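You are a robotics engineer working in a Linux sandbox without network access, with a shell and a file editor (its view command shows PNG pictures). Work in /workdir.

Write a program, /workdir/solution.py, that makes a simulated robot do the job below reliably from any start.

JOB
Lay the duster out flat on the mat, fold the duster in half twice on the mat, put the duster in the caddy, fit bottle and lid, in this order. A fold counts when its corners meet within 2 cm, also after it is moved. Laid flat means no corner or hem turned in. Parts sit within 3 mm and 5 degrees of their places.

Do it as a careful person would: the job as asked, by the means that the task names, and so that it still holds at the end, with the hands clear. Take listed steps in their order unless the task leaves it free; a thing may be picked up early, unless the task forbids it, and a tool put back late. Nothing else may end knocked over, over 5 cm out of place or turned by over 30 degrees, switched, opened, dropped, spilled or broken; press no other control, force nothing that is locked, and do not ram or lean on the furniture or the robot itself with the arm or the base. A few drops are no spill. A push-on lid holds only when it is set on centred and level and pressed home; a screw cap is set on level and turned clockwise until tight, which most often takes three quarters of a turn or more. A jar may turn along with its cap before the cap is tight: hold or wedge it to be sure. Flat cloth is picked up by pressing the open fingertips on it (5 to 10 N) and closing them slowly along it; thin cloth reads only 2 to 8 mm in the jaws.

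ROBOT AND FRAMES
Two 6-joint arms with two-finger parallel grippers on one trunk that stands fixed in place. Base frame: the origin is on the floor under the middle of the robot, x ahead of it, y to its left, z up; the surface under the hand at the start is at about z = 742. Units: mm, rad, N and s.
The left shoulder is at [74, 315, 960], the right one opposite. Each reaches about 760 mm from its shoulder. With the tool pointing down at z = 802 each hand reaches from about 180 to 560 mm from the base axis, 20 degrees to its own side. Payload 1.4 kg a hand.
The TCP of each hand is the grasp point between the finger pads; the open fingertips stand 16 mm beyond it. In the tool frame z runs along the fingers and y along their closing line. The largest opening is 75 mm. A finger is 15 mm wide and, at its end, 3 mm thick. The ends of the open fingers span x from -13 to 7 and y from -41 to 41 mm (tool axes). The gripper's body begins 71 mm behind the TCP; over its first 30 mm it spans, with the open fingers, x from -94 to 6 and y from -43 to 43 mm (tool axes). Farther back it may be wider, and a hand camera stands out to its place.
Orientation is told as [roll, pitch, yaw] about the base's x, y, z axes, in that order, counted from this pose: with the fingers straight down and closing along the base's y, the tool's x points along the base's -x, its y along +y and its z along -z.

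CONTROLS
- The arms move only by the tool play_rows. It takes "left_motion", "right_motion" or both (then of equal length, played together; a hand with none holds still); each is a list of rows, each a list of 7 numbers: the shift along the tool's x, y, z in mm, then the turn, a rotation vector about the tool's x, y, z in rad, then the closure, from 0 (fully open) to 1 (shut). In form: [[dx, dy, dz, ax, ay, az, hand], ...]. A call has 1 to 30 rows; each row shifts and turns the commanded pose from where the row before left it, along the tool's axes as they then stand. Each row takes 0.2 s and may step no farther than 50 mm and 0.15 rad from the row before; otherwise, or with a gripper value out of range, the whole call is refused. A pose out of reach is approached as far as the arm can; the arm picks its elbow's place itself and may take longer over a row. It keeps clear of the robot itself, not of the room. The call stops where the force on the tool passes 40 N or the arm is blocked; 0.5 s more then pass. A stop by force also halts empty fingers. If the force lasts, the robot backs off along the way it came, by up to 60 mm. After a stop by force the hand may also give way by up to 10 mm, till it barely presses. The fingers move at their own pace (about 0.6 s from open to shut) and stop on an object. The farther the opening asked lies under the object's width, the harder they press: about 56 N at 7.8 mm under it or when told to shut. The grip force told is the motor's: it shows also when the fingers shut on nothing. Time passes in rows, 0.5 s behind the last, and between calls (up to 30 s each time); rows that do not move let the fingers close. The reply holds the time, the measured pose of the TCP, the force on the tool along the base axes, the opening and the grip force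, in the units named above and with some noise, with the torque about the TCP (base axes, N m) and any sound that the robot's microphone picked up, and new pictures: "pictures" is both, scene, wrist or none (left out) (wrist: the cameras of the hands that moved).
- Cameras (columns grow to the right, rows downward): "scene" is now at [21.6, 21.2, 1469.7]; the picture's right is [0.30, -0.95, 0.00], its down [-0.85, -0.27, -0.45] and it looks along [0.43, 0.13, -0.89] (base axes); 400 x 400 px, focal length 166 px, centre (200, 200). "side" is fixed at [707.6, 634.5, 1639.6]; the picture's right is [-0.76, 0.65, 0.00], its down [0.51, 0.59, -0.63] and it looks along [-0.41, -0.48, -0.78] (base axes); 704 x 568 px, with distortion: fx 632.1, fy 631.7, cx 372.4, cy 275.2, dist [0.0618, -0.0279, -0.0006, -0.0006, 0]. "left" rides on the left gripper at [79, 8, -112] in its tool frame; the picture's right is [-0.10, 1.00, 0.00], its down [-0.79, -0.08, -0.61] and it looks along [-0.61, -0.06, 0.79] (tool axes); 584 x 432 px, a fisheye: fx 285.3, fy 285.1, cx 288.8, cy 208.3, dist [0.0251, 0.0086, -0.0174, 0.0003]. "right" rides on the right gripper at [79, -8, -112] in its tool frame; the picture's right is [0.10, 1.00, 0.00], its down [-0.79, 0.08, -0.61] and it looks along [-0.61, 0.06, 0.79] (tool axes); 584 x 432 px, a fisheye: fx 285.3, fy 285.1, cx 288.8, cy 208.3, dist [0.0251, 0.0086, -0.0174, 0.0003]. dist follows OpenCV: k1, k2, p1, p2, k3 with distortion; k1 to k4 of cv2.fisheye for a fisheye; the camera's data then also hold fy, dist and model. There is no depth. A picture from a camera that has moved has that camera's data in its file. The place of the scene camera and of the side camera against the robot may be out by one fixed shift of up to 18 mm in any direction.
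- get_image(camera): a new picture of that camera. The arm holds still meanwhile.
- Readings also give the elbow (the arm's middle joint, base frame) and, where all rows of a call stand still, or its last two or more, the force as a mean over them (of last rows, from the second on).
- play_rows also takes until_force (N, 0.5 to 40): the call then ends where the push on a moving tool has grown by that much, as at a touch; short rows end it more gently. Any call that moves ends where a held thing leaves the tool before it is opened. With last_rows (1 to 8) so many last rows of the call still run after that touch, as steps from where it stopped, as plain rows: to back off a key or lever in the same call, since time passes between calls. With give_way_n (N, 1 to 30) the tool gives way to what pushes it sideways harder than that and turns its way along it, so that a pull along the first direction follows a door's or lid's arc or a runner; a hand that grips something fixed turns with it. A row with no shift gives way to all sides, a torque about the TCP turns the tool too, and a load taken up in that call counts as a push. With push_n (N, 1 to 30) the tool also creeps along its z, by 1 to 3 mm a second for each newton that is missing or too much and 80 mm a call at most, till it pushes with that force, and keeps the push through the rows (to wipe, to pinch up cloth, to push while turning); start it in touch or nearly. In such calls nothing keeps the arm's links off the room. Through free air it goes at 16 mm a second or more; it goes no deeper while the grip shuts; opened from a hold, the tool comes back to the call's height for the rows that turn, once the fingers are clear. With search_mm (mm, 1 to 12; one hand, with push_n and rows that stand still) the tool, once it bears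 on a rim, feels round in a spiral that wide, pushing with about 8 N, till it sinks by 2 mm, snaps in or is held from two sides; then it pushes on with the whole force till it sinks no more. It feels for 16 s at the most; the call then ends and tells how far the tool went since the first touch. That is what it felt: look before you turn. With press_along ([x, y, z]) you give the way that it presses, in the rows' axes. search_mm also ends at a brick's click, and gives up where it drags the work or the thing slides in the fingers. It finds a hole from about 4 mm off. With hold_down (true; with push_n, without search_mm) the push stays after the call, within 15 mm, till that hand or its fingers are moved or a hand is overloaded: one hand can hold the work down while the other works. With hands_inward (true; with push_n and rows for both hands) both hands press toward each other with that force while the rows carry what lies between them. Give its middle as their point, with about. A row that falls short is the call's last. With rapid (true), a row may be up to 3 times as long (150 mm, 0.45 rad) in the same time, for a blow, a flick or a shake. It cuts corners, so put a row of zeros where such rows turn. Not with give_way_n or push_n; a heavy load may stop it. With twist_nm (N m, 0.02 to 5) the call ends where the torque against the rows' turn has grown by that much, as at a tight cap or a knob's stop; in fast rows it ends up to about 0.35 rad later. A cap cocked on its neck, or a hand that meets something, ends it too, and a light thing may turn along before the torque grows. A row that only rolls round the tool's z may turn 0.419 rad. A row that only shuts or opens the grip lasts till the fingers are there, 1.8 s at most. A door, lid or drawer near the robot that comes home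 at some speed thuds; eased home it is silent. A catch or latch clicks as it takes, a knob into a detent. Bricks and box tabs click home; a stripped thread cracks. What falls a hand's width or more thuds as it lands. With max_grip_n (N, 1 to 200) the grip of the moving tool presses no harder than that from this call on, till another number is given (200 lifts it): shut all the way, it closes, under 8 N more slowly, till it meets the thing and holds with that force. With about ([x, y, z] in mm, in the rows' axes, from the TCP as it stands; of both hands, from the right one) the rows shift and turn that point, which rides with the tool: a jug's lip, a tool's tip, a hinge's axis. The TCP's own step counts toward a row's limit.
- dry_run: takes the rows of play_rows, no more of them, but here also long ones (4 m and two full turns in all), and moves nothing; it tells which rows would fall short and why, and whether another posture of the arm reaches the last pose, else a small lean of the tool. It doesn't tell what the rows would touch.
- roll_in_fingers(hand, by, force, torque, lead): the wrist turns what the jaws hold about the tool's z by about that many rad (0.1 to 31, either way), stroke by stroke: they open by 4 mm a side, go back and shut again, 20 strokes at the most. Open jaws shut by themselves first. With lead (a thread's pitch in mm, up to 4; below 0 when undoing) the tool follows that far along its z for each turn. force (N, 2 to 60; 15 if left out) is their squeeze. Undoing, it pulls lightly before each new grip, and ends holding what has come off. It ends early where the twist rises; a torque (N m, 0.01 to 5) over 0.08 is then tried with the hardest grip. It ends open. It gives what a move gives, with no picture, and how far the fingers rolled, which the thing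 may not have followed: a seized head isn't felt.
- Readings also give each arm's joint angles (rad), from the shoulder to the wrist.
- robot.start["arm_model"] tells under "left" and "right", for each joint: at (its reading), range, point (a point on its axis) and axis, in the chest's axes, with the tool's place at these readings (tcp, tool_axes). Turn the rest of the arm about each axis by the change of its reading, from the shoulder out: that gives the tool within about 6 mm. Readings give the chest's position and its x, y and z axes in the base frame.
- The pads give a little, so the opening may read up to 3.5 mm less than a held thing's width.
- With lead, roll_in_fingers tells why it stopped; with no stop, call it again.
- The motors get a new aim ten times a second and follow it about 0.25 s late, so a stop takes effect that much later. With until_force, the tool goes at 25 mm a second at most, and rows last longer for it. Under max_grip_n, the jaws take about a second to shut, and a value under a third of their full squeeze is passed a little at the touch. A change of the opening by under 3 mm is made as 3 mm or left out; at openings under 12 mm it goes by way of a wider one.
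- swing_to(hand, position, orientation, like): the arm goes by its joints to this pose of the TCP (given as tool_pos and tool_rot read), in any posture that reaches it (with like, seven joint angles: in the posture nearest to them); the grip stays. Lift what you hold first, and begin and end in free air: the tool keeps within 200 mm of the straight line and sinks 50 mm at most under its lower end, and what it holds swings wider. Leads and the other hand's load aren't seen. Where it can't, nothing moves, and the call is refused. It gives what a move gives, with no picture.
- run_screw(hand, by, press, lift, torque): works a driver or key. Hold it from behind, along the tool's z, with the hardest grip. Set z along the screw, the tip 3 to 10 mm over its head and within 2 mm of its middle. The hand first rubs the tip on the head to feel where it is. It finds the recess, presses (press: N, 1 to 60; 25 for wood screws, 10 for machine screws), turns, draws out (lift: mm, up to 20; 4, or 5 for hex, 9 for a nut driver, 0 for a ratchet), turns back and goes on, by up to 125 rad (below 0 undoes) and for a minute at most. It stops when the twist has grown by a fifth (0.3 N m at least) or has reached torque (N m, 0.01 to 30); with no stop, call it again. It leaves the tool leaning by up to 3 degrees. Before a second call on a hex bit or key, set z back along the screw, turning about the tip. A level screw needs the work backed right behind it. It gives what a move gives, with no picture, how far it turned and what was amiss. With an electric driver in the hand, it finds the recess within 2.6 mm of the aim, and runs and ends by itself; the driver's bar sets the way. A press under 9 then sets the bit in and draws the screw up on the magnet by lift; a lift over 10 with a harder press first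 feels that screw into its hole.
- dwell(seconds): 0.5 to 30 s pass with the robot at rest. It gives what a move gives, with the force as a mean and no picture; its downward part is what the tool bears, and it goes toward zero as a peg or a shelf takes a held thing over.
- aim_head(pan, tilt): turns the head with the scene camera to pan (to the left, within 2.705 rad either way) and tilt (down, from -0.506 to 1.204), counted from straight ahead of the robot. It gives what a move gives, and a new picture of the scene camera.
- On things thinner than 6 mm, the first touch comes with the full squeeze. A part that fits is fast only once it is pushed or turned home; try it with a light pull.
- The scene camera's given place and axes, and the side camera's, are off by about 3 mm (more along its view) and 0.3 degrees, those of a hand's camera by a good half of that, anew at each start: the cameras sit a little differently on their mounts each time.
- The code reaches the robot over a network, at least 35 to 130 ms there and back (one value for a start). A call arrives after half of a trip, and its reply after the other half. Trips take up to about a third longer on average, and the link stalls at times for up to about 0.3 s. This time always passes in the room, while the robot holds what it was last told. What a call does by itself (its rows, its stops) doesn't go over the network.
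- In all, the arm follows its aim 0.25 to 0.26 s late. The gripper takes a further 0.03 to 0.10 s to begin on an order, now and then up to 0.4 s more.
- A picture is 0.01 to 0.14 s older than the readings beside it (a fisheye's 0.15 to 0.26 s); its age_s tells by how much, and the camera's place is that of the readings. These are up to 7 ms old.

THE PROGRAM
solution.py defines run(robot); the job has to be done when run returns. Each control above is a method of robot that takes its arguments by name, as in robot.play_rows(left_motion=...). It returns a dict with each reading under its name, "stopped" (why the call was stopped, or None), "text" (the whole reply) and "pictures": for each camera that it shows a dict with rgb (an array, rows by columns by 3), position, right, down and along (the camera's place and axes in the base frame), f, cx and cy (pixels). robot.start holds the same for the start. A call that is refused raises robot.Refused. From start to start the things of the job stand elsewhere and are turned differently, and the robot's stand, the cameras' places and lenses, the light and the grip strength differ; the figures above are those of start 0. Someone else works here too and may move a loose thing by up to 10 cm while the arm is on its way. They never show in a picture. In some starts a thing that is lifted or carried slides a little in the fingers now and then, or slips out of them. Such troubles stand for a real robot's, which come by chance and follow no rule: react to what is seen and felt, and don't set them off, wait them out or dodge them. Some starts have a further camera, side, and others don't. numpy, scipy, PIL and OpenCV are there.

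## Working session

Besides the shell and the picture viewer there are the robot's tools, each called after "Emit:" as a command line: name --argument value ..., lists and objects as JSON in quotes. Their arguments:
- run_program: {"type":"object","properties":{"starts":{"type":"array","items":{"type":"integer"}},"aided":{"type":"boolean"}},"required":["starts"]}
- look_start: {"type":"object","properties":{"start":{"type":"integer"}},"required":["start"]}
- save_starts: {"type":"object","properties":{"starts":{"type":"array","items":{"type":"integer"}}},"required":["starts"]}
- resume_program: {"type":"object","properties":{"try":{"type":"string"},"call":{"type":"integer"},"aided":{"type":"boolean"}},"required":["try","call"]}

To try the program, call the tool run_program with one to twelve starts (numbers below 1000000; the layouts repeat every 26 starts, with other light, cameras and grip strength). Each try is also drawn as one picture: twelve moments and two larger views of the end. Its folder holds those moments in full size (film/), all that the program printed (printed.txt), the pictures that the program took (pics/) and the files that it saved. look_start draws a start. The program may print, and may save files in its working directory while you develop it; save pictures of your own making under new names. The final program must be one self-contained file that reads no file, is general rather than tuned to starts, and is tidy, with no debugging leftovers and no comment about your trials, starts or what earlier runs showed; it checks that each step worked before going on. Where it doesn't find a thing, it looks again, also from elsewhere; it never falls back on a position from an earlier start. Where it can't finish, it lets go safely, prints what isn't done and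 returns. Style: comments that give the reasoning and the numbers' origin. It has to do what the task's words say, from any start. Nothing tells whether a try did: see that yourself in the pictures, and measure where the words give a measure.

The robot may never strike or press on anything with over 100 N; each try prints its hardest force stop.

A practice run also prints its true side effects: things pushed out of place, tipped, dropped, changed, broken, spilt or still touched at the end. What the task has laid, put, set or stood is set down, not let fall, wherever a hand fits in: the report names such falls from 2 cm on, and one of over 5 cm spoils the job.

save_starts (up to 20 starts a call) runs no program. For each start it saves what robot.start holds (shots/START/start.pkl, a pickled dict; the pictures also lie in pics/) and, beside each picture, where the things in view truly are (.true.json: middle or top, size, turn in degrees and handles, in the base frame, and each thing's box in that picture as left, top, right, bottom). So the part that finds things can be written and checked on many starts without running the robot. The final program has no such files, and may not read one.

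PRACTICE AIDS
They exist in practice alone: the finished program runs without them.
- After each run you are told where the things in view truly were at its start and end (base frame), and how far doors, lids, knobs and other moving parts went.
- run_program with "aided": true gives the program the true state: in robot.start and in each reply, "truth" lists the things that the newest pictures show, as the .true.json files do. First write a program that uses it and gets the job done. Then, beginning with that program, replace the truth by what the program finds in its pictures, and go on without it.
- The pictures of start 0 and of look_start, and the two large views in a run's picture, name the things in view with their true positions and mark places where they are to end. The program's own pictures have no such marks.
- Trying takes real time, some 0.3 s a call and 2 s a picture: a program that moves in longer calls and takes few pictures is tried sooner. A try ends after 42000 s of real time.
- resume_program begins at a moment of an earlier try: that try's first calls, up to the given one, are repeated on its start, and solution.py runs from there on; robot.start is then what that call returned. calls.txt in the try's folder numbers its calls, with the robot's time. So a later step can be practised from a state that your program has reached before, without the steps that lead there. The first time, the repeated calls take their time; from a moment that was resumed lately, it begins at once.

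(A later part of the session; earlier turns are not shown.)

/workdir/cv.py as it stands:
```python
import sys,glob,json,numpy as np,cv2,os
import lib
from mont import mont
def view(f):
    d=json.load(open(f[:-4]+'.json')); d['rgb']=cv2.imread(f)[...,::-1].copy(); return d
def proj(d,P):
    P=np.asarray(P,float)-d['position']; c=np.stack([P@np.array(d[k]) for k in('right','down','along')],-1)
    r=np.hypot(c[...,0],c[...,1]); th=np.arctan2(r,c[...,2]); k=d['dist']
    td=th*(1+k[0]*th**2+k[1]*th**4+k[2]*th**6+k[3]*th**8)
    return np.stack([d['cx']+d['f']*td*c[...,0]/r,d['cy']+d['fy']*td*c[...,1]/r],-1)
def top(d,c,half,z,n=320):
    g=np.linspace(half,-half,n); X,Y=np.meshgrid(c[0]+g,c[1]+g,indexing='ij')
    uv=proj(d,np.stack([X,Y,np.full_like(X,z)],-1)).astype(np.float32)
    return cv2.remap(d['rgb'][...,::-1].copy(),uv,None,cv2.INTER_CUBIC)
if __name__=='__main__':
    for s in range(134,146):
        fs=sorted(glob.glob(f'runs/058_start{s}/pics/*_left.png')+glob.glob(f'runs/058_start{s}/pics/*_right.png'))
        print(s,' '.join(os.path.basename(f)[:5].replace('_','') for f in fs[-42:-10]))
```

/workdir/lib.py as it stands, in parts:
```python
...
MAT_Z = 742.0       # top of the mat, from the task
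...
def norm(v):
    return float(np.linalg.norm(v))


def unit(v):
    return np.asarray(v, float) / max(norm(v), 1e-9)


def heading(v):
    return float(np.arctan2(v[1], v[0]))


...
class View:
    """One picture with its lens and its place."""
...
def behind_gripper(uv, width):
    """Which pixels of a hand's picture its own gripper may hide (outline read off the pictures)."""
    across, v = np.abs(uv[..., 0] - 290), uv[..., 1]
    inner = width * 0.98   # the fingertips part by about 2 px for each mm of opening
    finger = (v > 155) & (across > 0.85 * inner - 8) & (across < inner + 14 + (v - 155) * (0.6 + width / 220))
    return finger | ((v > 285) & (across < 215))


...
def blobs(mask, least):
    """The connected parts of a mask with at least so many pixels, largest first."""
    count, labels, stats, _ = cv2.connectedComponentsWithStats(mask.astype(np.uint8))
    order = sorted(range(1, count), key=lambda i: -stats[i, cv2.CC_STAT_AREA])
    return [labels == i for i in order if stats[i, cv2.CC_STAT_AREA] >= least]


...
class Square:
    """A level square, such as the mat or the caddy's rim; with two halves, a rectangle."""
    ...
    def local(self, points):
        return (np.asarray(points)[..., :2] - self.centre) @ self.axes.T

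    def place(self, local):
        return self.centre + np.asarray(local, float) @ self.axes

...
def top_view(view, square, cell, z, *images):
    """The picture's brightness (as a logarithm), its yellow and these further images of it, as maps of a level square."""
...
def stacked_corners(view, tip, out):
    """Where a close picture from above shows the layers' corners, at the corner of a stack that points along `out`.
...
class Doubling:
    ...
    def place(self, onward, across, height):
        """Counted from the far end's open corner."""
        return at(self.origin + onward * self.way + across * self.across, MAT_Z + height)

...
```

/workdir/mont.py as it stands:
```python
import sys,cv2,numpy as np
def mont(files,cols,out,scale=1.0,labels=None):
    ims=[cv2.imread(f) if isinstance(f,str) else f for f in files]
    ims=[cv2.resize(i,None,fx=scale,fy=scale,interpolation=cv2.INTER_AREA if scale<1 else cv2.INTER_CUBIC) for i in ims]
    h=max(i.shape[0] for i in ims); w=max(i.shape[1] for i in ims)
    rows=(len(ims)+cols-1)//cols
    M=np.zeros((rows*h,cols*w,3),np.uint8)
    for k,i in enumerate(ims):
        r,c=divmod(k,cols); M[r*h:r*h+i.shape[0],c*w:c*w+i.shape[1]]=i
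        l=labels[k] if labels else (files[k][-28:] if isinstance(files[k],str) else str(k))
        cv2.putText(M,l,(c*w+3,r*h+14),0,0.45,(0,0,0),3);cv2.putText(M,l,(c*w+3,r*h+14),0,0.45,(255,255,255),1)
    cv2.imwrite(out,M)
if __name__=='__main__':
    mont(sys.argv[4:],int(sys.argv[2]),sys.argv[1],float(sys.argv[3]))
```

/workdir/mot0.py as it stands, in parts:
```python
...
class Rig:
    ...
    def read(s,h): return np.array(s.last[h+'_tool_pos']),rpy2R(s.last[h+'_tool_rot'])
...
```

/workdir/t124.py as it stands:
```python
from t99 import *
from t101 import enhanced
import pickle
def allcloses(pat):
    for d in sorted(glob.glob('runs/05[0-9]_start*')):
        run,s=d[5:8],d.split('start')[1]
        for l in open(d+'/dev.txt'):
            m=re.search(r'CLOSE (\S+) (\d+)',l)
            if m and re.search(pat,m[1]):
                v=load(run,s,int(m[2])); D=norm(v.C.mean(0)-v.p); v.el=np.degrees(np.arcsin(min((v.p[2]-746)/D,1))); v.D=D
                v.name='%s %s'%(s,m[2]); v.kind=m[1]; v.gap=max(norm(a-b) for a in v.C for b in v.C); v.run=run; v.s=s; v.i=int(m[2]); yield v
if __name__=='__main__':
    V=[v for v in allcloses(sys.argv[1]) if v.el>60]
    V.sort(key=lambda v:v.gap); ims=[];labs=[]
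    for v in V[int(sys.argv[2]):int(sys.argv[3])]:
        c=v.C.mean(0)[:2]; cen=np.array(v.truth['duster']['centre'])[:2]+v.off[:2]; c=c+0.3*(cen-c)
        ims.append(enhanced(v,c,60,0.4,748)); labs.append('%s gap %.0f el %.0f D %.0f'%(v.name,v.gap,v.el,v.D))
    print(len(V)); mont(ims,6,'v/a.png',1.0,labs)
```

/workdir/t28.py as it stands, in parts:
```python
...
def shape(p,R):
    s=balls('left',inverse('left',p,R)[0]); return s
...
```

```bash
cd /workdir; cat > cv2_.py <<'EOF'
from cv import *
T={134:(321,336,347,349,(390,-345)),135:(382,398,407,409,(340,-195)),136:(377,393,402,404,(440,-295)),137:(273,288,297,299,(340,-245)),138:(313,328,337,339,(390,-295)),139:(190,207,217,219,(490,-195)),
140:(377,393,403,405,(440,-245)),141:(445,461,470,472,(490,-245)),142:(339,355,364,366,(440,-195)),144:(423,439,448,450,(390,-345)),145:(234,250,260,262,(440,-245))}
def enh(im):
    g=im.astype(np.float32); y=(g[...,2]+g[...,1]-2*g[...,0])>90
    l=np.log(g[...,1:].sum(2)+10); m=cv2.GaussianBlur(l*y,(0,0),14)/(cv2.GaussianBlur(y.astype(np.float32),(0,0),14)+1e-3)
    e=np.clip(150+cv2.GaussianBlur(l-m,(0,0),0.8)*520,0,255)
    out=g.copy(); out[y]=np.stack([0.3*e,e,e],-1)[y]; return out.astype(np.uint8)
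ims=[];lab=[]
for s in map(int,sys.argv[1:]):
    a,b,c,d,cad=T[s]
    v=view(f'runs/058_start{s}/pics/{a-2:03d}_right.png') if os.path.exists(f'runs/058_start{s}/pics/{a-2:03d}_right.png') else view(f'runs/058_start{s}/pics/{a-4:03d}_right.png')
    mat=(cad[0]+40,cad[1]+345)
    t=top(v,mat,220,746,220).astype(int); y=np.argwhere(t[...,2]+t[...,1]-2*t[...,0]>120); cen=np.array(mat)+220-2*np.median(y,0)
    va=view(f'runs/058_start{s}/pics/{a:03d}_right.png')
    ims+= [enh(top(v,cen,125,746,340)),enh(top(va,cen,125,746,340))]+[enh(top(view(f'runs/058_start{s}/pics/{k:03d}_right.png'),cad,125,748,340)) for k in (b,c,d)]
    lab+=[f'{s} mat','mat close','in','smoothed','close']
mont(ims,5,'v/cad.png',1,lab)
EOF
python3 cv2_.py 134 135 136 137 138; cp v/cad.png v/cad1.png; python3 cv2_.py 139 140 141 142 144; cp v/cad.png v/cad2.png
```

```text
Traceback (most recent call last):
  File "/workdir/cv2_.py", line 12, in <module>
    v=view(f'runs/058_start{s}/pics/{a-2:03d}_right.png') if os.path.exists(f'runs/058_start{s}/pics/{a-2:03d}_right.png') else view(f'runs/058_start{s}/pics/{a-4:03d}_right.png')
                                                                                                                                ~~~~^^^^^^^^^^^^^^^^^^^^^^^^^^^^^^^^^^^^^^^^^^^^^^^
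  File "/workdir/cv.py", line 5, in view
    d=json.load(open(f[:-4]+'.json')); d['rgb']=cv2.imread(f)[...,::-1].copy(); return d
                ~~~~^^^^^^^^^^^^^^^^
FileNotFoundError: [Errno 2] No such file or directory: 'runs/058_start137/pics/269_right.json'
cp: cannot stat 'v/cad.png': No such file or directory
```

View /workdir/v/cad1.png

```text
The path /workdir/v/cad1.png does not exist. Please provide a valid path.
```

View /workdir/v/cad2.png

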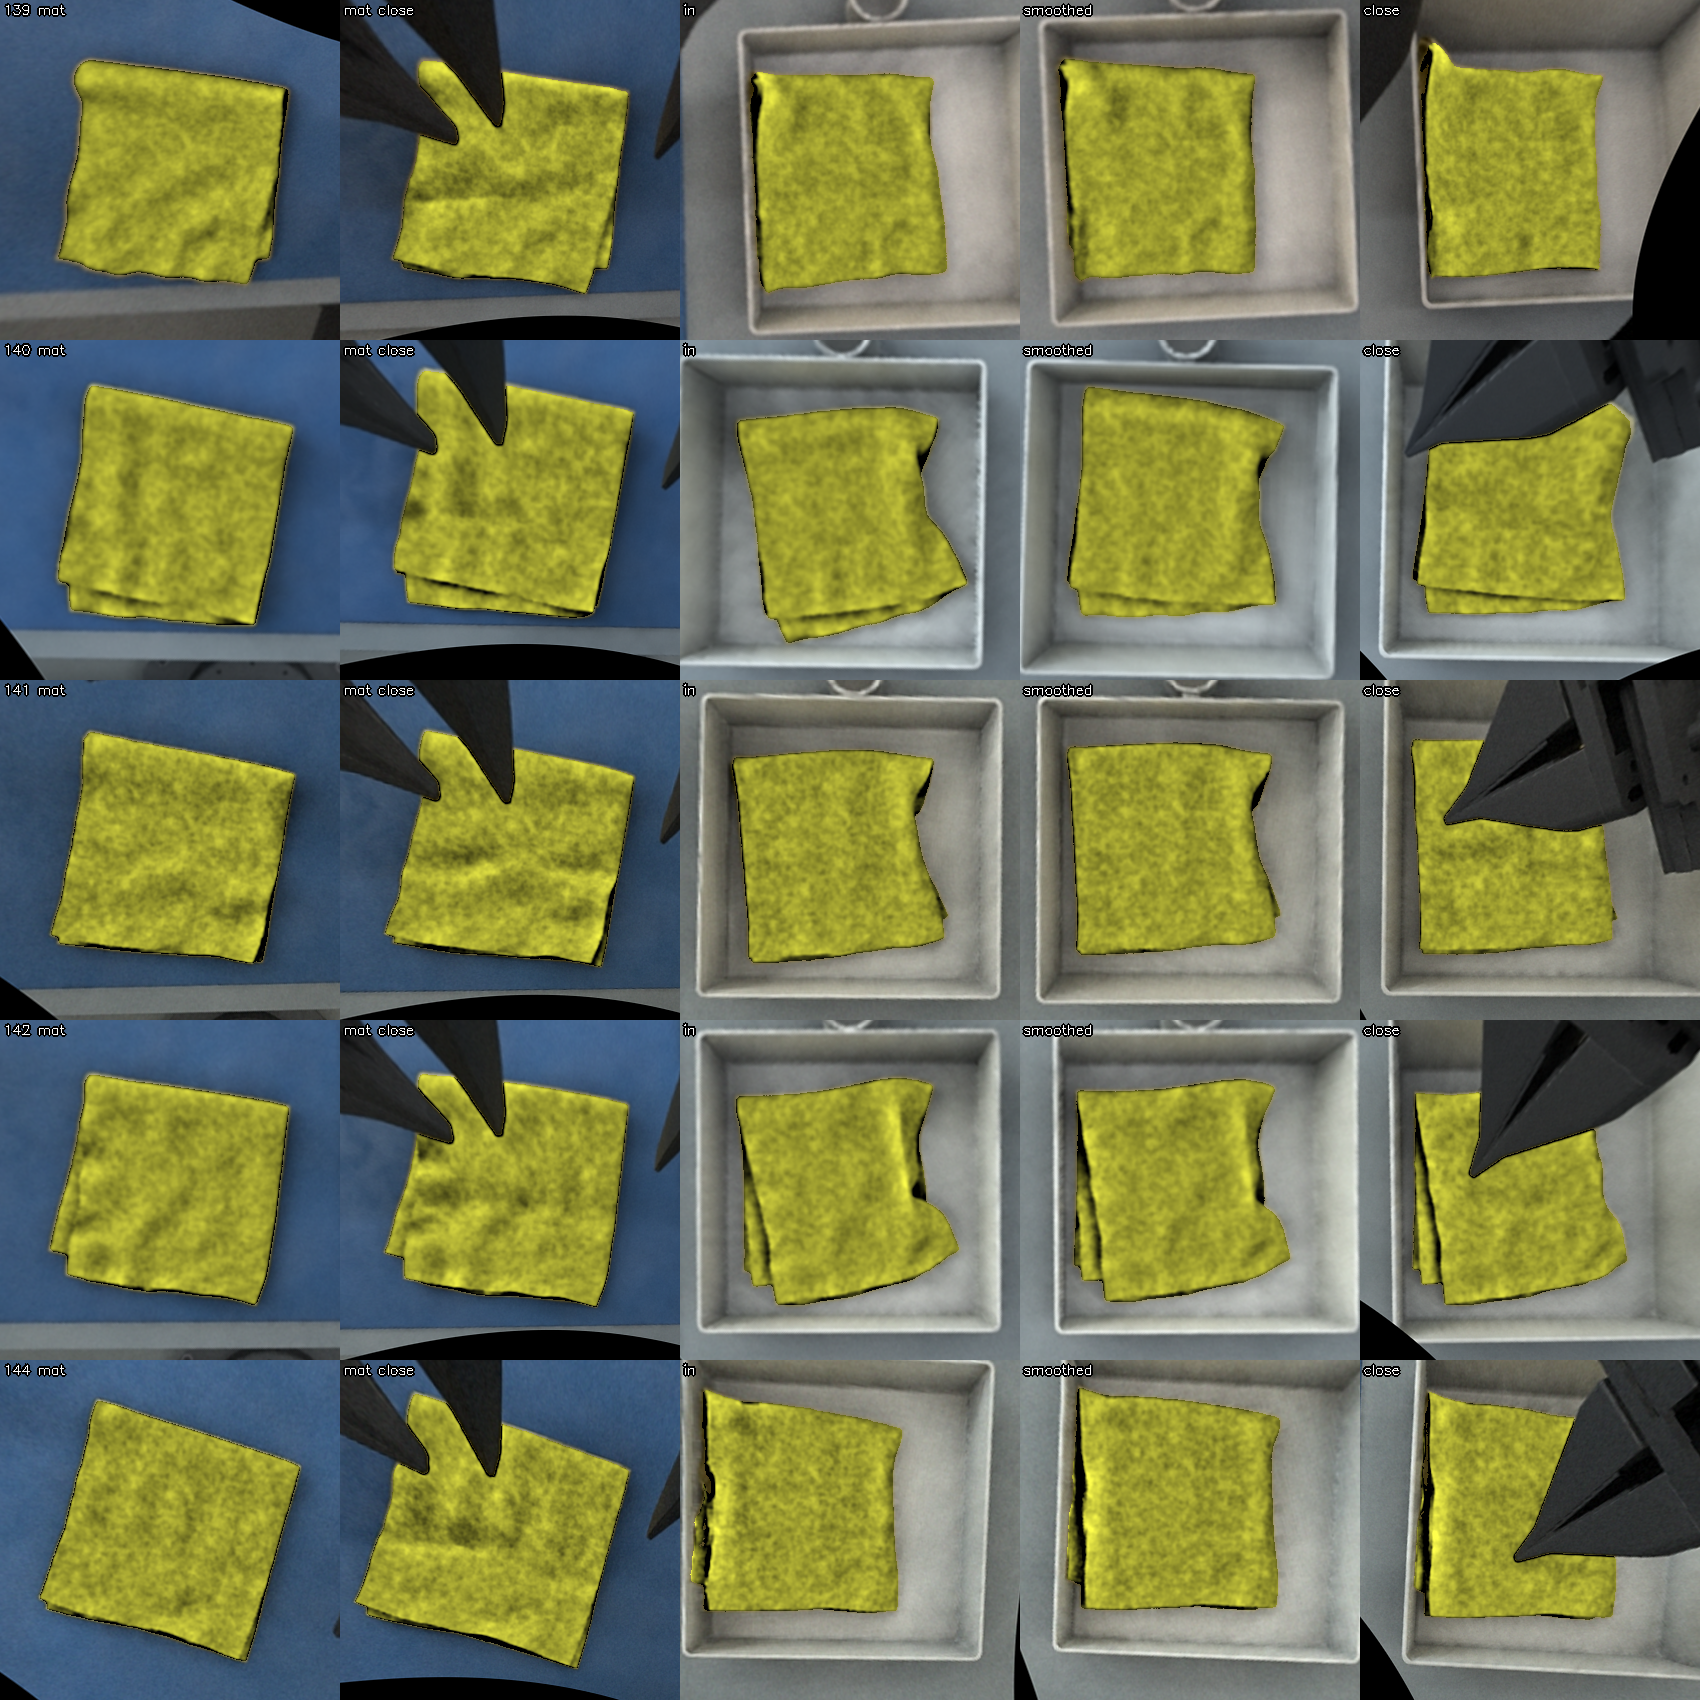

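```bash
cd /workdir; sed -i "s/{a-4:03d}_right/{a-3:03d}_right/" cv2_.py; python3 cv2_.py 134 135 136 137 138 145; python3 -c "
import cv2;i=cv2.imread('v/cad.png');cv2.imwrite('v/cad1.png',cv2.resize(i,None,fx=0.8,fy=0.8,interpolation=cv2.INTER_AREA))"; grep -n "RIM_HALF *=\|RIM_Z *=\|FLOOR_Z *=\|RIM_HALF,.*=\|STACK *=" src/*.py; grep -n "^def find_caddy" -A42 src/*.py | cut -d- -f3- | grep -v "#DEV" | cut -c1-190; grep -n "^def note_caddy" -A12 src/*.py | cut -d- -f3-
```

```text
src/p05_parts_sight.py:7:RIM_Z, RIM_HALF, FLOOR_Z = 795.0, 96.3, 744.0       # the caddy; its walls are 3 mm thick
src/p09_folding.py:14:STACK = 9.0                             # how thick the four layers are under a light finger
src/p05_parts_sight.py:62:def find_caddy(view, region, known=None):
    """The caddy within a region, or None. Once it is known which side has the well, the bottle may hide that."""
    match, reach = CaddyMatch(view, ring=known is None), region.half.max() + 130
    cells = np.arange(-reach, reach, 2.0)
    grid = np.stack(np.meshgrid(region.centre[0] + cells, region.centre[1] + cells, [RIM_Z], indexing="ij"), -1)[:, :, 0]
    uv = view.project(grid).reshape(len(cells), len(cells), 2)
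    level = cv2.GaussianBlur(np.maximum(sample(match.ridges, uv), 0) * in_sight(view, uv), (0, 0), 1.0)
    guesses = []
    for yaw in np.arange(0, np.pi / 2, 0.04):
        frame = np.zeros((141, 141), np.float32)
        corners = Square((70, 70), yaw, RIM_HALF / 2).corners()
        cv2.polylines(frame, [np.round(corners[:, ::-1] * 16).astype(np.int32)], True, 1.0, shift=4)
        fit = cv2.filter2D(level, -1, frame / frame.sum(), borderType=cv2.BORDER_CONSTANT)
        guesses.append((fit.max(), *grid.reshape(-1, 3)[fit.argmax(), :2], yaw))
    for _, *guess in sorted(guesses, reverse=True)[:3]:
        x = climb(match, guess, (1.5, 1.5, 0.015), 2)[0]
        turns = [x + (0, 0, k * np.pi / 2) for k in range(4)]
        x = max(turns, key=match if known is None else lambda x: np.cos(x[2] - known.yaw))
        x = climb(match, x, (0.6, 0.6, 0.006))[0]
        bright, seen = match.lines(x)
        if np.sum(seen[:4] > 0.4) >= 3 and np.all(seen[4:] > 0.4) and bright[seen > 0.4].min() > 0.05:
            return Square(x[:2], wrap(x[2]), RIM_HALF)
    return None


def red_edges(view):
    """For each red thing, the free points of its outline to a fraction of a pixel, with their normals."""
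    for part in blobs(view.red(), 1500):
        uv, normal = outline(part)
        ok = in_sight(view, uv + 4 * normal)
        if ok.sum() > 60:
            yield sharpen_edge(view.smooth[..., 1] - view.smooth[..., 0], uv[ok], normal[ok]), normal[ok]


def fit_lid(view, uv, foot, rot, doubt):
    """The pose of a lid whose plate's edges pass through these pixels, near the given pose; or None.

    `doubt` is how far that may be out: along x, y and z, then about them."""
    rays = view.rays(uv) @ view.rot.T

    def on_plate(x):
        axes = turn(x[3:]) @ rot
        eye, d = (view.p - foot - x[:3]) @ axes - PLATE * UP, rays @ axes
src/p10_parts_work.py:158:def note_caddy(rig, caddy):
    rig.caddy = caddy
    rig.room["caddy"] = Square(caddy.centre, caddy.yaw, RIM_HALF + 3), RIM_Z + 2
    rig.room["well"] = Square(well_of(caddy), caddy.yaw, 21), WELL_Z + 2


def locate_caddy(rig):
    """First where it was last seen, then anywhere on the table."""
    known = rig.caddy
    places = [Square(known.centre, 0, 130)] * 2 if known else []
    note_caddy(rig, search(rig, "caddy", lambda view, place: find_caddy(view, place, known), places + table_places(rig, -1)))

Traceback (most recent call last):
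  File "/workdir/cv2_.py", line 12, in <module>
    v=view(f'runs/058_start{s}/pics/{a-2:03d}_right.png') if os.path.exists(f'runs/058_start{s}/pics/{a-2:03d}_right.png') else view(f'runs/058_start{s}/pics/{a-3:03d}_right.png')
                                                                                                                                ~~~~^^^^^^^^^^^^^^^^^^^^^^^^^^^^^^^^^^^^^^^^^^^^^^^
  File "/workdir/cv.py", line 5, in view
    d=json.load(open(f[:-4]+'.json')); d['rgb']=cv2.imread(f)[...,::-1].copy(); return d
                ~~~~^^^^^^^^^^^^^^^^
FileNotFoundError: [Errno 2] No such file or directory: 'runs/058_start145/pics/231_right.json'
```

View /workdir/v/cad1.png

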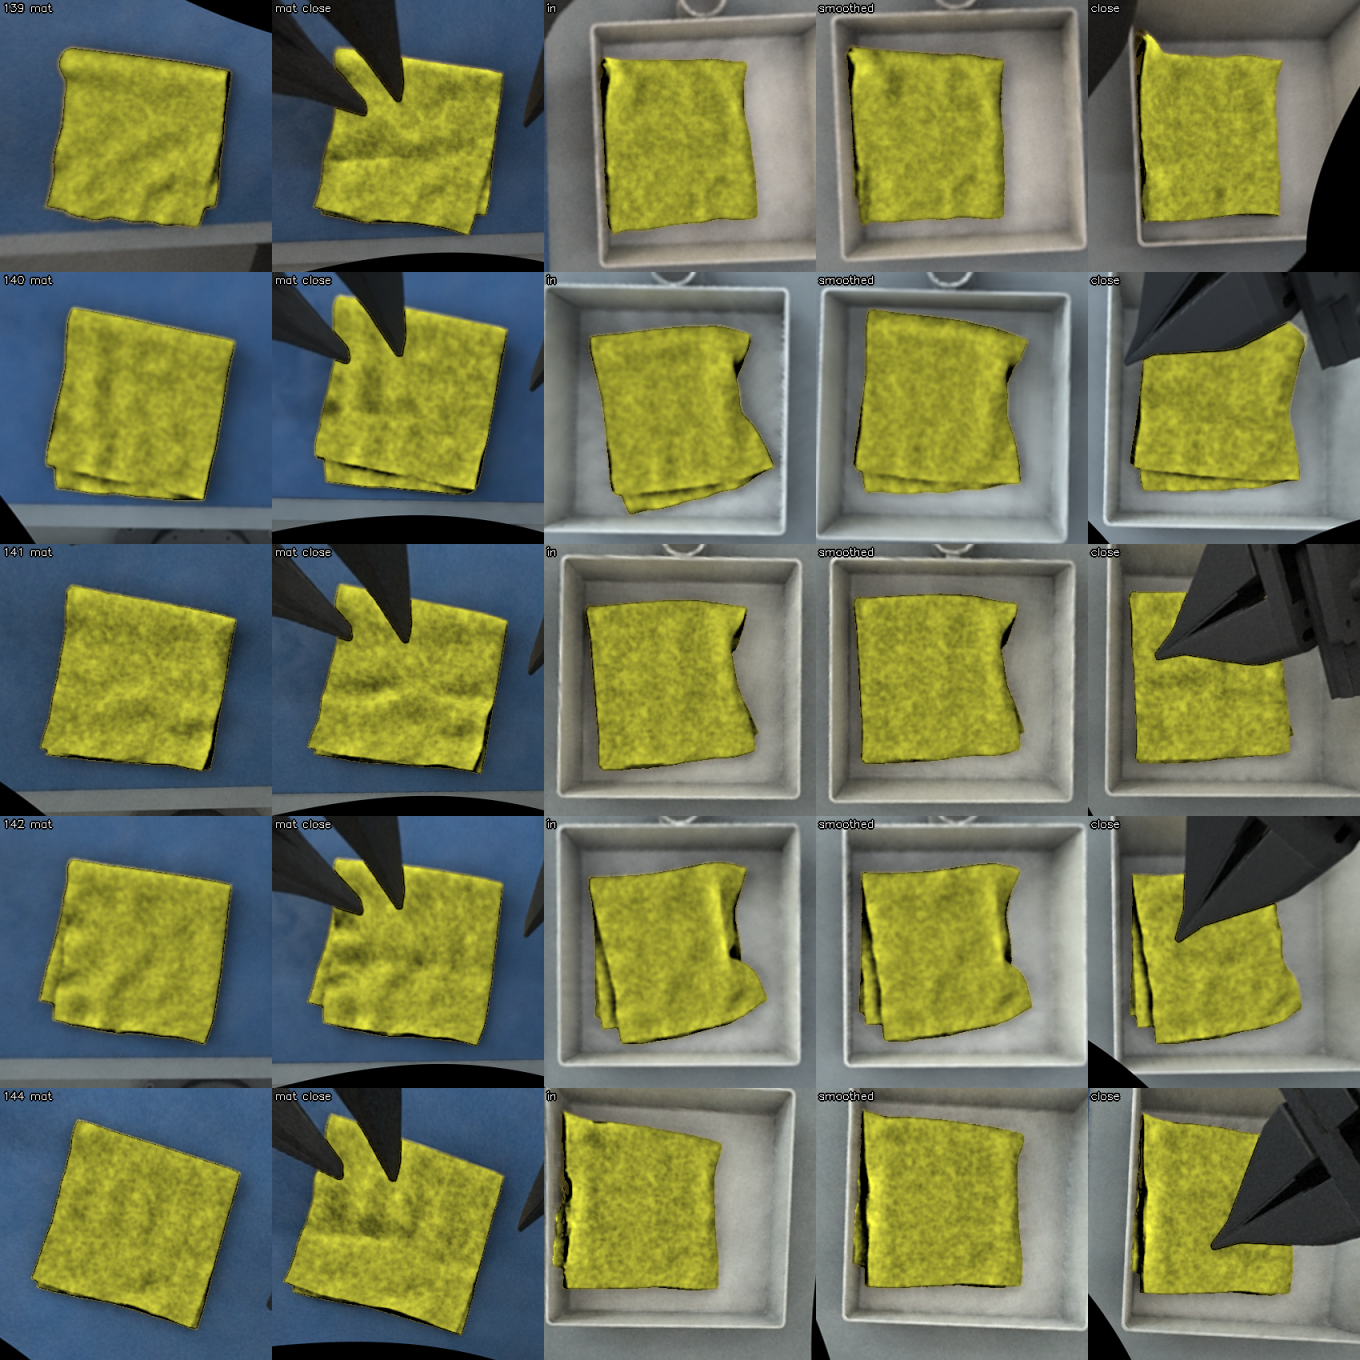

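```bash
cd /workdir; python3 - <<'EOF'
s=open('cv2_.py').read().split('\n')
s=[("    v=view(next(f for f in (f'runs/058_start{s}/pics/{a-k:03d}_right.png' for k in range(1,9)) if os.path.exists(f)))" if l.startswith("    v=view(") else l) for l in s]
open('cv2_.py','w').write('\n'.join(s))
EOF
rm v/cad.png v/cad1.png; python3 cv2_.py 134 135 136 137 138 145 && python3 -c "
import cv2;i=cv2.imread('v/cad.png');cv2.imwrite('v/cad1.png',cv2.resize(i,None,fx=0.8,fy=0.8,interpolation=cv2.INTER_AREA))"
```

```text
(no output)
```

View /workdir/v/cad1.png

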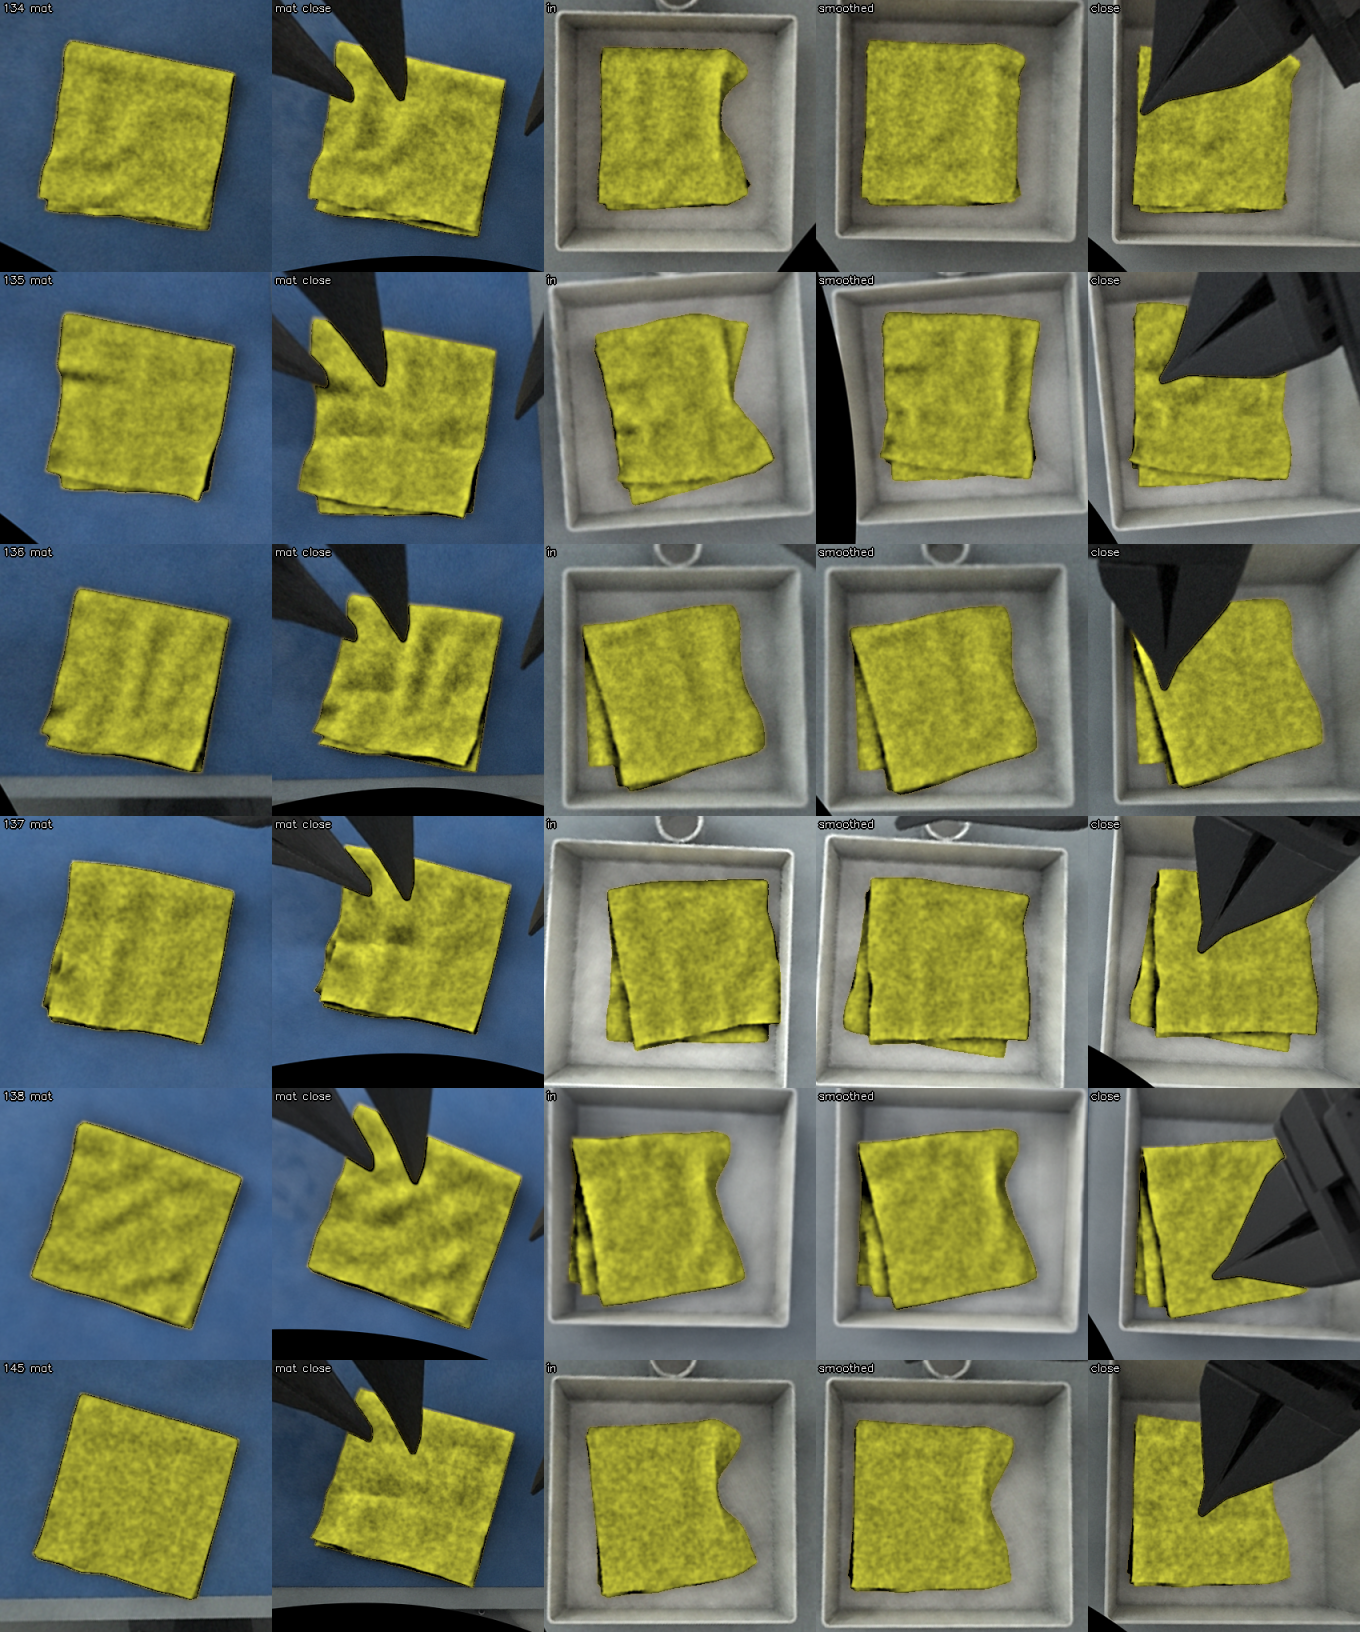

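```bash
cd /workdir; grep -n "^class View" -A34 src/*.py | cut -d- -f3- | cut -c1-170; grep -n "^def look_at" -A32 src/*.py | cut -d- -f3- | grep -v "#DEV" | cut -c1-170; grep -n "    def look(" -A22 src/*.py | cut -d- -f3- | grep -v "#DEV"| cut -c1-170; ls -t t1[23]*.py | head -4; cat t131.py | head -40
```

```text
src/p02_camera.py:7:class View:
    """One picture with its lens and its place."""

    def __init__(self, picture):
        self.rgb = np.asarray(picture["rgb"])
        self.p = np.array(picture["position"], float)
        axes = np.array([picture["right"], picture["down"], picture["along"]], float)
        self.rot = Rotation.from_matrix(axes.T).as_matrix()
        self.focal = np.array([picture["f"], picture.get("fy", picture["f"])], float)
        self.centre = np.array([picture["cx"], picture["cy"]], float) - 0.5   # pixel middles are whole numbers here
        self.fisheye = np.array(picture["dist"][:4]) if picture.get("model") == "fisheye" else None
        self.smooth = cv2.GaussianBlur(self.rgb.astype(np.float32), (0, 0), 0.7)
        # Shares of red, green and blue don't depend on the light; the 20 calms the noise in the dark.
        self.share = self.smooth / (self.smooth.sum(2, keepdims=True) + 20)

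    def _stretch(self, theta):
        return 1 + sum(k * theta ** (2 * i + 2) for i, k in enumerate(self.fisheye))

    def rays(self, uv):
        """Unit rays of pixels, in the camera's axes."""
        m = (np.reshape(uv, (-1, 2)) - self.centre) / self.focal
        radius = np.maximum(np.hypot(*m.T), 1e-9)
        theta = np.arctan(radius)
        if self.fisheye is not None:
            for _ in range(8):
                theta = radius / self._stretch(theta)
        return np.c_[m * (np.sin(theta) / radius)[:, None], np.cos(theta)]

    def project(self, points):
        c = (np.reshape(points, (-1, 3)) - self.p) @ self.rot
        radius = np.maximum(np.hypot(c[:, 0], c[:, 1]), 1e-9)
        theta = np.minimum(np.arctan2(radius, c[:, 2]), 1.4)
        out = np.tan(theta) if self.fisheye is None else theta * self._stretch(theta)
        return c[:, :2] * (out / radius)[:, None] * self.focal + self.centre


    """Moves these empty hands to good viewpoints and takes a picture with each."""
    divide = float(np.clip(np.mean(points, axis=0)[1], -20, 80)) if len(hands) == 2 else None
    poses = {hand: viewpoint(rig, hand, points, distance, unlike, divide, wish) for hand in hands}
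    for hand in hands:
        rig.arms[hand].closure = 1.0
    rig.swing(poses, still=3)
    return [rig.look(hand) for hand in hands]


def spread_over(square, z, count=5):
    grid = np.linspace(-1, 1, count)
    return np.array([at(square.place(square.half * np.array([a, b])), z) for a in grid for b in grid])


def leaflet_boxes(mat, foot):
    """The leaflet stands 50 mm or more behind the job's things; it is 265 mm high and leans back by 30 degrees."""
    return {"leaflet up to %d" % top: (Square(mat.place((foot + behind + 500, 0)), mat.yaw, 500), top)
            for behind, top in ((40, 780.0), (64, 830.0), (92, 1010.0))}


def calibrate(rig):
    """Finds the mat, then lets each hand see it from several sides until its pictures hold no surprise."""
    park(rig, SIDE, still=1)
    for target in ((430, 50), (430, 300), (430, -250), (700, 0)):
        rig.mat = find_mat(scene_view(rig, np.array(target, float)))
        if rig.mat is not None:
            break
    else:
        raise Failed("the mat was not found")
    # Until the things are found, the hands keep above the tallest of them, the bottle.
    rig.room = {"things": (Square(rig.mat.centre, 0, 2000), 846.0), **leaflet_boxes(rig.mat, MAT_HALF)}
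    seen, agreed = [], dict.fromkeys(SIDE, 0)
src/p03_arm.py:480:    def look(self, hand, learn=True):
        """A picture from a hand at rest, with its true place. learn=False leaves the calibration alone."""
        arm = self.arms[hand]
        for _ in range(4):
            view = View(self.robot.get_image(camera=hand)["pictures"][hand])
            # A picture is older than its given place, so it is of use only if the arm had come to rest.
            if norm(view.p - arm.read[0] - arm.read[1] @ hand_camera(hand)[0]) < 2.5:
                break
            self.take(self.robot.dwell(seconds=0.5))
        arm.calibration.correct(view, arm.read, arm.q, arm.lag(), self.mat if learn else None)
        rows, cols = view.rgb.shape[:2]
        covered = behind_gripper(np.stack(np.meshgrid(np.arange(cols), np.arange(rows)), -1), arm.width).astype(np.uint8)
        for *centre, radius in balls(OTHER[hand], self.angles(OTHER[hand])):
            size = view.focal[0] * (radius + 15) / max(norm(centre - view.p), 100)
            cv2.circle(covered, tuple(int(x) for x in view.project(centre)[0]), int(size), 1, -1)
        view.covered = covered > 0
        return view
t131.py
t130.py
t129.py
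t128.py
from t124 import *
import lib
V=[v for v in allcloses('caddy|packet') if v.el>61 and v.gap<70]
for d in sorted(glob.glob('runs/057_start*')):
    for l in open(d+'/dev.txt'):
        m=re.search(r'STACK (\S+) (\d+)',l)
        if m:
            v=load('057',d.split('start')[1],int(m[2])); v.kind='caddy' if m[1]=='right' else 'packet'; v.name=d[-3:]+' '+m[2]; v.gap=max(norm(a-b) for a in v.C for b in v.C); V.append(v)
src=open('lib.py').read(); i=src.index('def stacked_corners'); j=src.index('class Spot')
exec(src[i:j].replace("return square.place(np.reshape(cells, (-1, 2)) / 2 - 55)","return square.place(np.reshape(cells, (-1, 2)) / 2 - 55), [np.minimum(one,other)[tuple(c)] if c.dtype.kind=='i' else 1 for c in cells]"))
R=[]
for v in V:
    c=v.C.mean(0)[:2]; cen=np.array(v.truth['duster']['centre'])[:2]+v.off[:2]; inward=unit(cen-c)
    if v.kind=='caddy': inward=along(np.radians(v.truth['caddyT']['yaw']+90)-np.pi/4); inward*=np.sign(inward@(cen-c))
    sq=Square(c,0,90); cloth=top_view(v,sq,1,744)[1]; b=sq.place(np.argwhere(blobs(cloth,500)[0])-90); tip=b[np.argmax(b@-inward)]
    p,s=stacked_corners(v,tip,-inward); R.append(dict(name=v.name,kind=v.kind,gap=v.gap,p=p,s=np.array(s),tip=tip,C=v.C,inward=inward))
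pickle.dump(R,open('stacks.pkl','wb'))
for r in sorted(R,key=lambda r:r['gap']):
    far=[(int(norm(p-r['tip'])),round(float(s)*1000,1),int(np.linalg.norm(r['C'][:,:2]-p,axis=1).min())) for p,s in zip(r['p'],r['s']) if norm(p-r['tip'])>28]
    if far: print(r['kind'][0],r['name'],'g%.0f'%r['gap'],*far,end=' | ')
```

```bash
cd /workdir; cat > t132.py <<'EOF'
from cv import view, mont
from lib import *
import sys
T={134:(349,(390,-345)),135:(409,(340,-195)),136:(404,(440,-295)),137:(299,(340,-245)),138:(339,(390,-295)),139:(219,(490,-195)),140:(405,(440,-245)),141:(472,(490,-245)),142:(366,(440,-195)),144:(450,(390,-345)),145:(262,(440,-245))}
ims=[];lab=[]
for s,(k,cad) in T.items():
    v=View(view(f'runs/058_start{s}/pics/{k:03d}_right.png')); r,c=v.rgb.shape[:2]
    v.covered=behind_gripper(np.stack(np.meshgrid(np.arange(c),np.arange(r)),-1),0.0)
    out=unit(np.array([-1.,1])); sq=Square(np.array(cad,float),0,140); cloth=top_view(v,sq,1,744)[1]; b=sq.place(np.argwhere(blobs(cloth,500)[0])-140); tip=b[np.argmax(b@out)]
    C=stacked_corners(v,tip,out)
    square = Square(tip - 50 * out, heading(-out) - np.pi / 4, 55)
    light,cl=top_view(v,square,0.5,MAT_Z+6)[:2]
    e=np.clip(140+(light-np.median(light[cl]))*500,0,255)*cl; im=cv2.cvtColor(cv2.resize(e.astype(np.uint8),None,fx=1.5,fy=1.5),cv2.COLOR_GRAY2BGR)
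    for p in C:
        q=(square.local(p)+55)*3; cv2.circle(im,(int(q[1]),int(q[0])),4,(0,0,255),1)
    ims.append(im); lab.append('%d %.0f el%.0f'%(s,max((norm(a-b) for a in C for b in C),default=-1), np.degrees(np.arctan2(v.p[2]-748,norm(v.p[:2]-tip)))))
mont(ims,4,'v/st.png',1,lab)
EOF
python3 t132.py; grep -h "GATHER\|gather\|PUT" runs/05[67]_start*/dev.txt | head -40 | cut -c1-160
```

```text
[218 433s] view 50 gather_edge right 179 [ 0.2 -0.2 -0.3 -0.1  0.   0.1] [[299, 156, 750], [303, 154, 743], [301, 156, 754], [299, 154, 752]] 0.26
[335 707s] view 67 gather_edge right 192 [ 0.1 -1.  -0.1 -0.1 -0.   0. ] [[312, 106, 746], [317, 105, 744], [309, 101, 757], [302, 99, 745]] 0.27
[283 578s] view 59 gather_edge right 262 [ 0.1 -0.8 -0.1 -0.1  0.  -0.1] [[346, 127, 744], [341, 130, 744], [353, 131, 751], [348, 128, 743]] 0.26
[341 720s] view 67 gather_edge right 194 [ 0.  -0.2 -0.3 -0.   0.1  0.1] [[395, 123, 748], [386, 122, 746], [393, 124, 752], [404, 106, 743]] 0.26
[317 684s] view 66 gather_edge right 315 [-0.2 -0.2 -0.4 -0.1 -0.  -0. ] [[308, 158, 751], [302, 156, 744], [308, 153, 744], [309, 152, 743]] 0.26
[179 388s] view 45 gather_edge right 275 [ 0.6  0.4  0.   0.1 -0.1  0.1] [[321, 160, 750], [323, 154, 743], [318, 153, 744], [318, 157, 746]] 0.26
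[314 671s] view 62 gather_edge right 205 [-0.1 -0.6 -0.3 -0.1  0.1  0.1] [[303, 93, 754], [294, 87, 745], [299, 94, 745], [301, 93, 743]] 0.26
[324 673s] view 70 gather_edge right 345 [ 0.3 -1.   0.1 -0.1  0.  -0.1] [[324, 152, 748], [323, 151, 744], [313, 153, 749], [300, 146, 748]] 0.26
[325 704s] view 67 gather_edge right 380 [ 0.9 -0.2  0.8 -0.  -0.1 -0.1] [[328, 155, 759], [335, 124, 749], [313, 156, 744], [316, 156, 743]] 0.27
[181 385s] view 45 gather_edge right 358 [ 1.  -0.1 -0.1 -0.  -0.   0.1] [[329, 162, 761], [318, 159, 761], [316, 155, 744], [315, 152, 743]] 0.27
[369 777s] view 67 gather_edge right 418 [ 0.4 -0.   0.7 -0.  -0.1  0.2] [[320, 155, 758], [316, 154, 755], [316, 153, 743], [325, 149, 743]] 0.26
[174 396s] view 36 gather_edge right 146 [ 0.  -0.5  0.1 -0.  -0.1 -0.1] [[309, 156, 744], [312, 152, 743], [299, 157, 750], [288, 150, 743]] 0.27
[265 578s] view 48 gather_edge right 144 [-0.2 -0.8 -0.1 -0.   0.  -0. ] [[307, 156, 749], [304, 158, 747], [315, 157, 745], [317, 156, 743]] 0.26
[197 426s] view 39 gather_edge right 122 [-0.8 -0.6  0.3 -0.1  0.   0.1] [[310, 99, 755], [310, 101, 745], [315, 100, 744], [325, 83, 745]] 0.26
[511 1105s] view 88 gather_edge right 123 [ 0.2 -1.   0.2 -0.1 -0.1  0. ] [[303, 137, 755], [305, 133, 746], [301, 135, 744], [306, 135, 743]] 0.26
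[175 403s] view 36 gather_edge right 396 [ 0.7  0.3 -0.1  0.  -0.  -0.1] [[305, 151, 745], [302, 154, 751], [309, 155, 754], [306, 149, 743]] 0.26
[458 1026s] view 77 gather_edge right 356 [ 0.4 -0.3 -0.  -0.   0.  -0. ] [[310, 148, 756], [305, 144, 747], [306, 147, 744], [308, 147, 743]] 0.26
[405 843s] view 68 gather_edge right 357 [ 0.4 -1.  -0.6 -0.2  0.  -0.1] [[325, 157, 748], [320, 158, 746], [317, 153, 745], [318, 147, 743]] 0.27
[519 1130s] view 93 gather_edge right 124 [ 0.3 -0.6 -0.2 -0.  -0.1  0. ] [[326, 161, 757], [323, 158, 755], [318, 159, 747], [321, 154, 743]] 0.26
```

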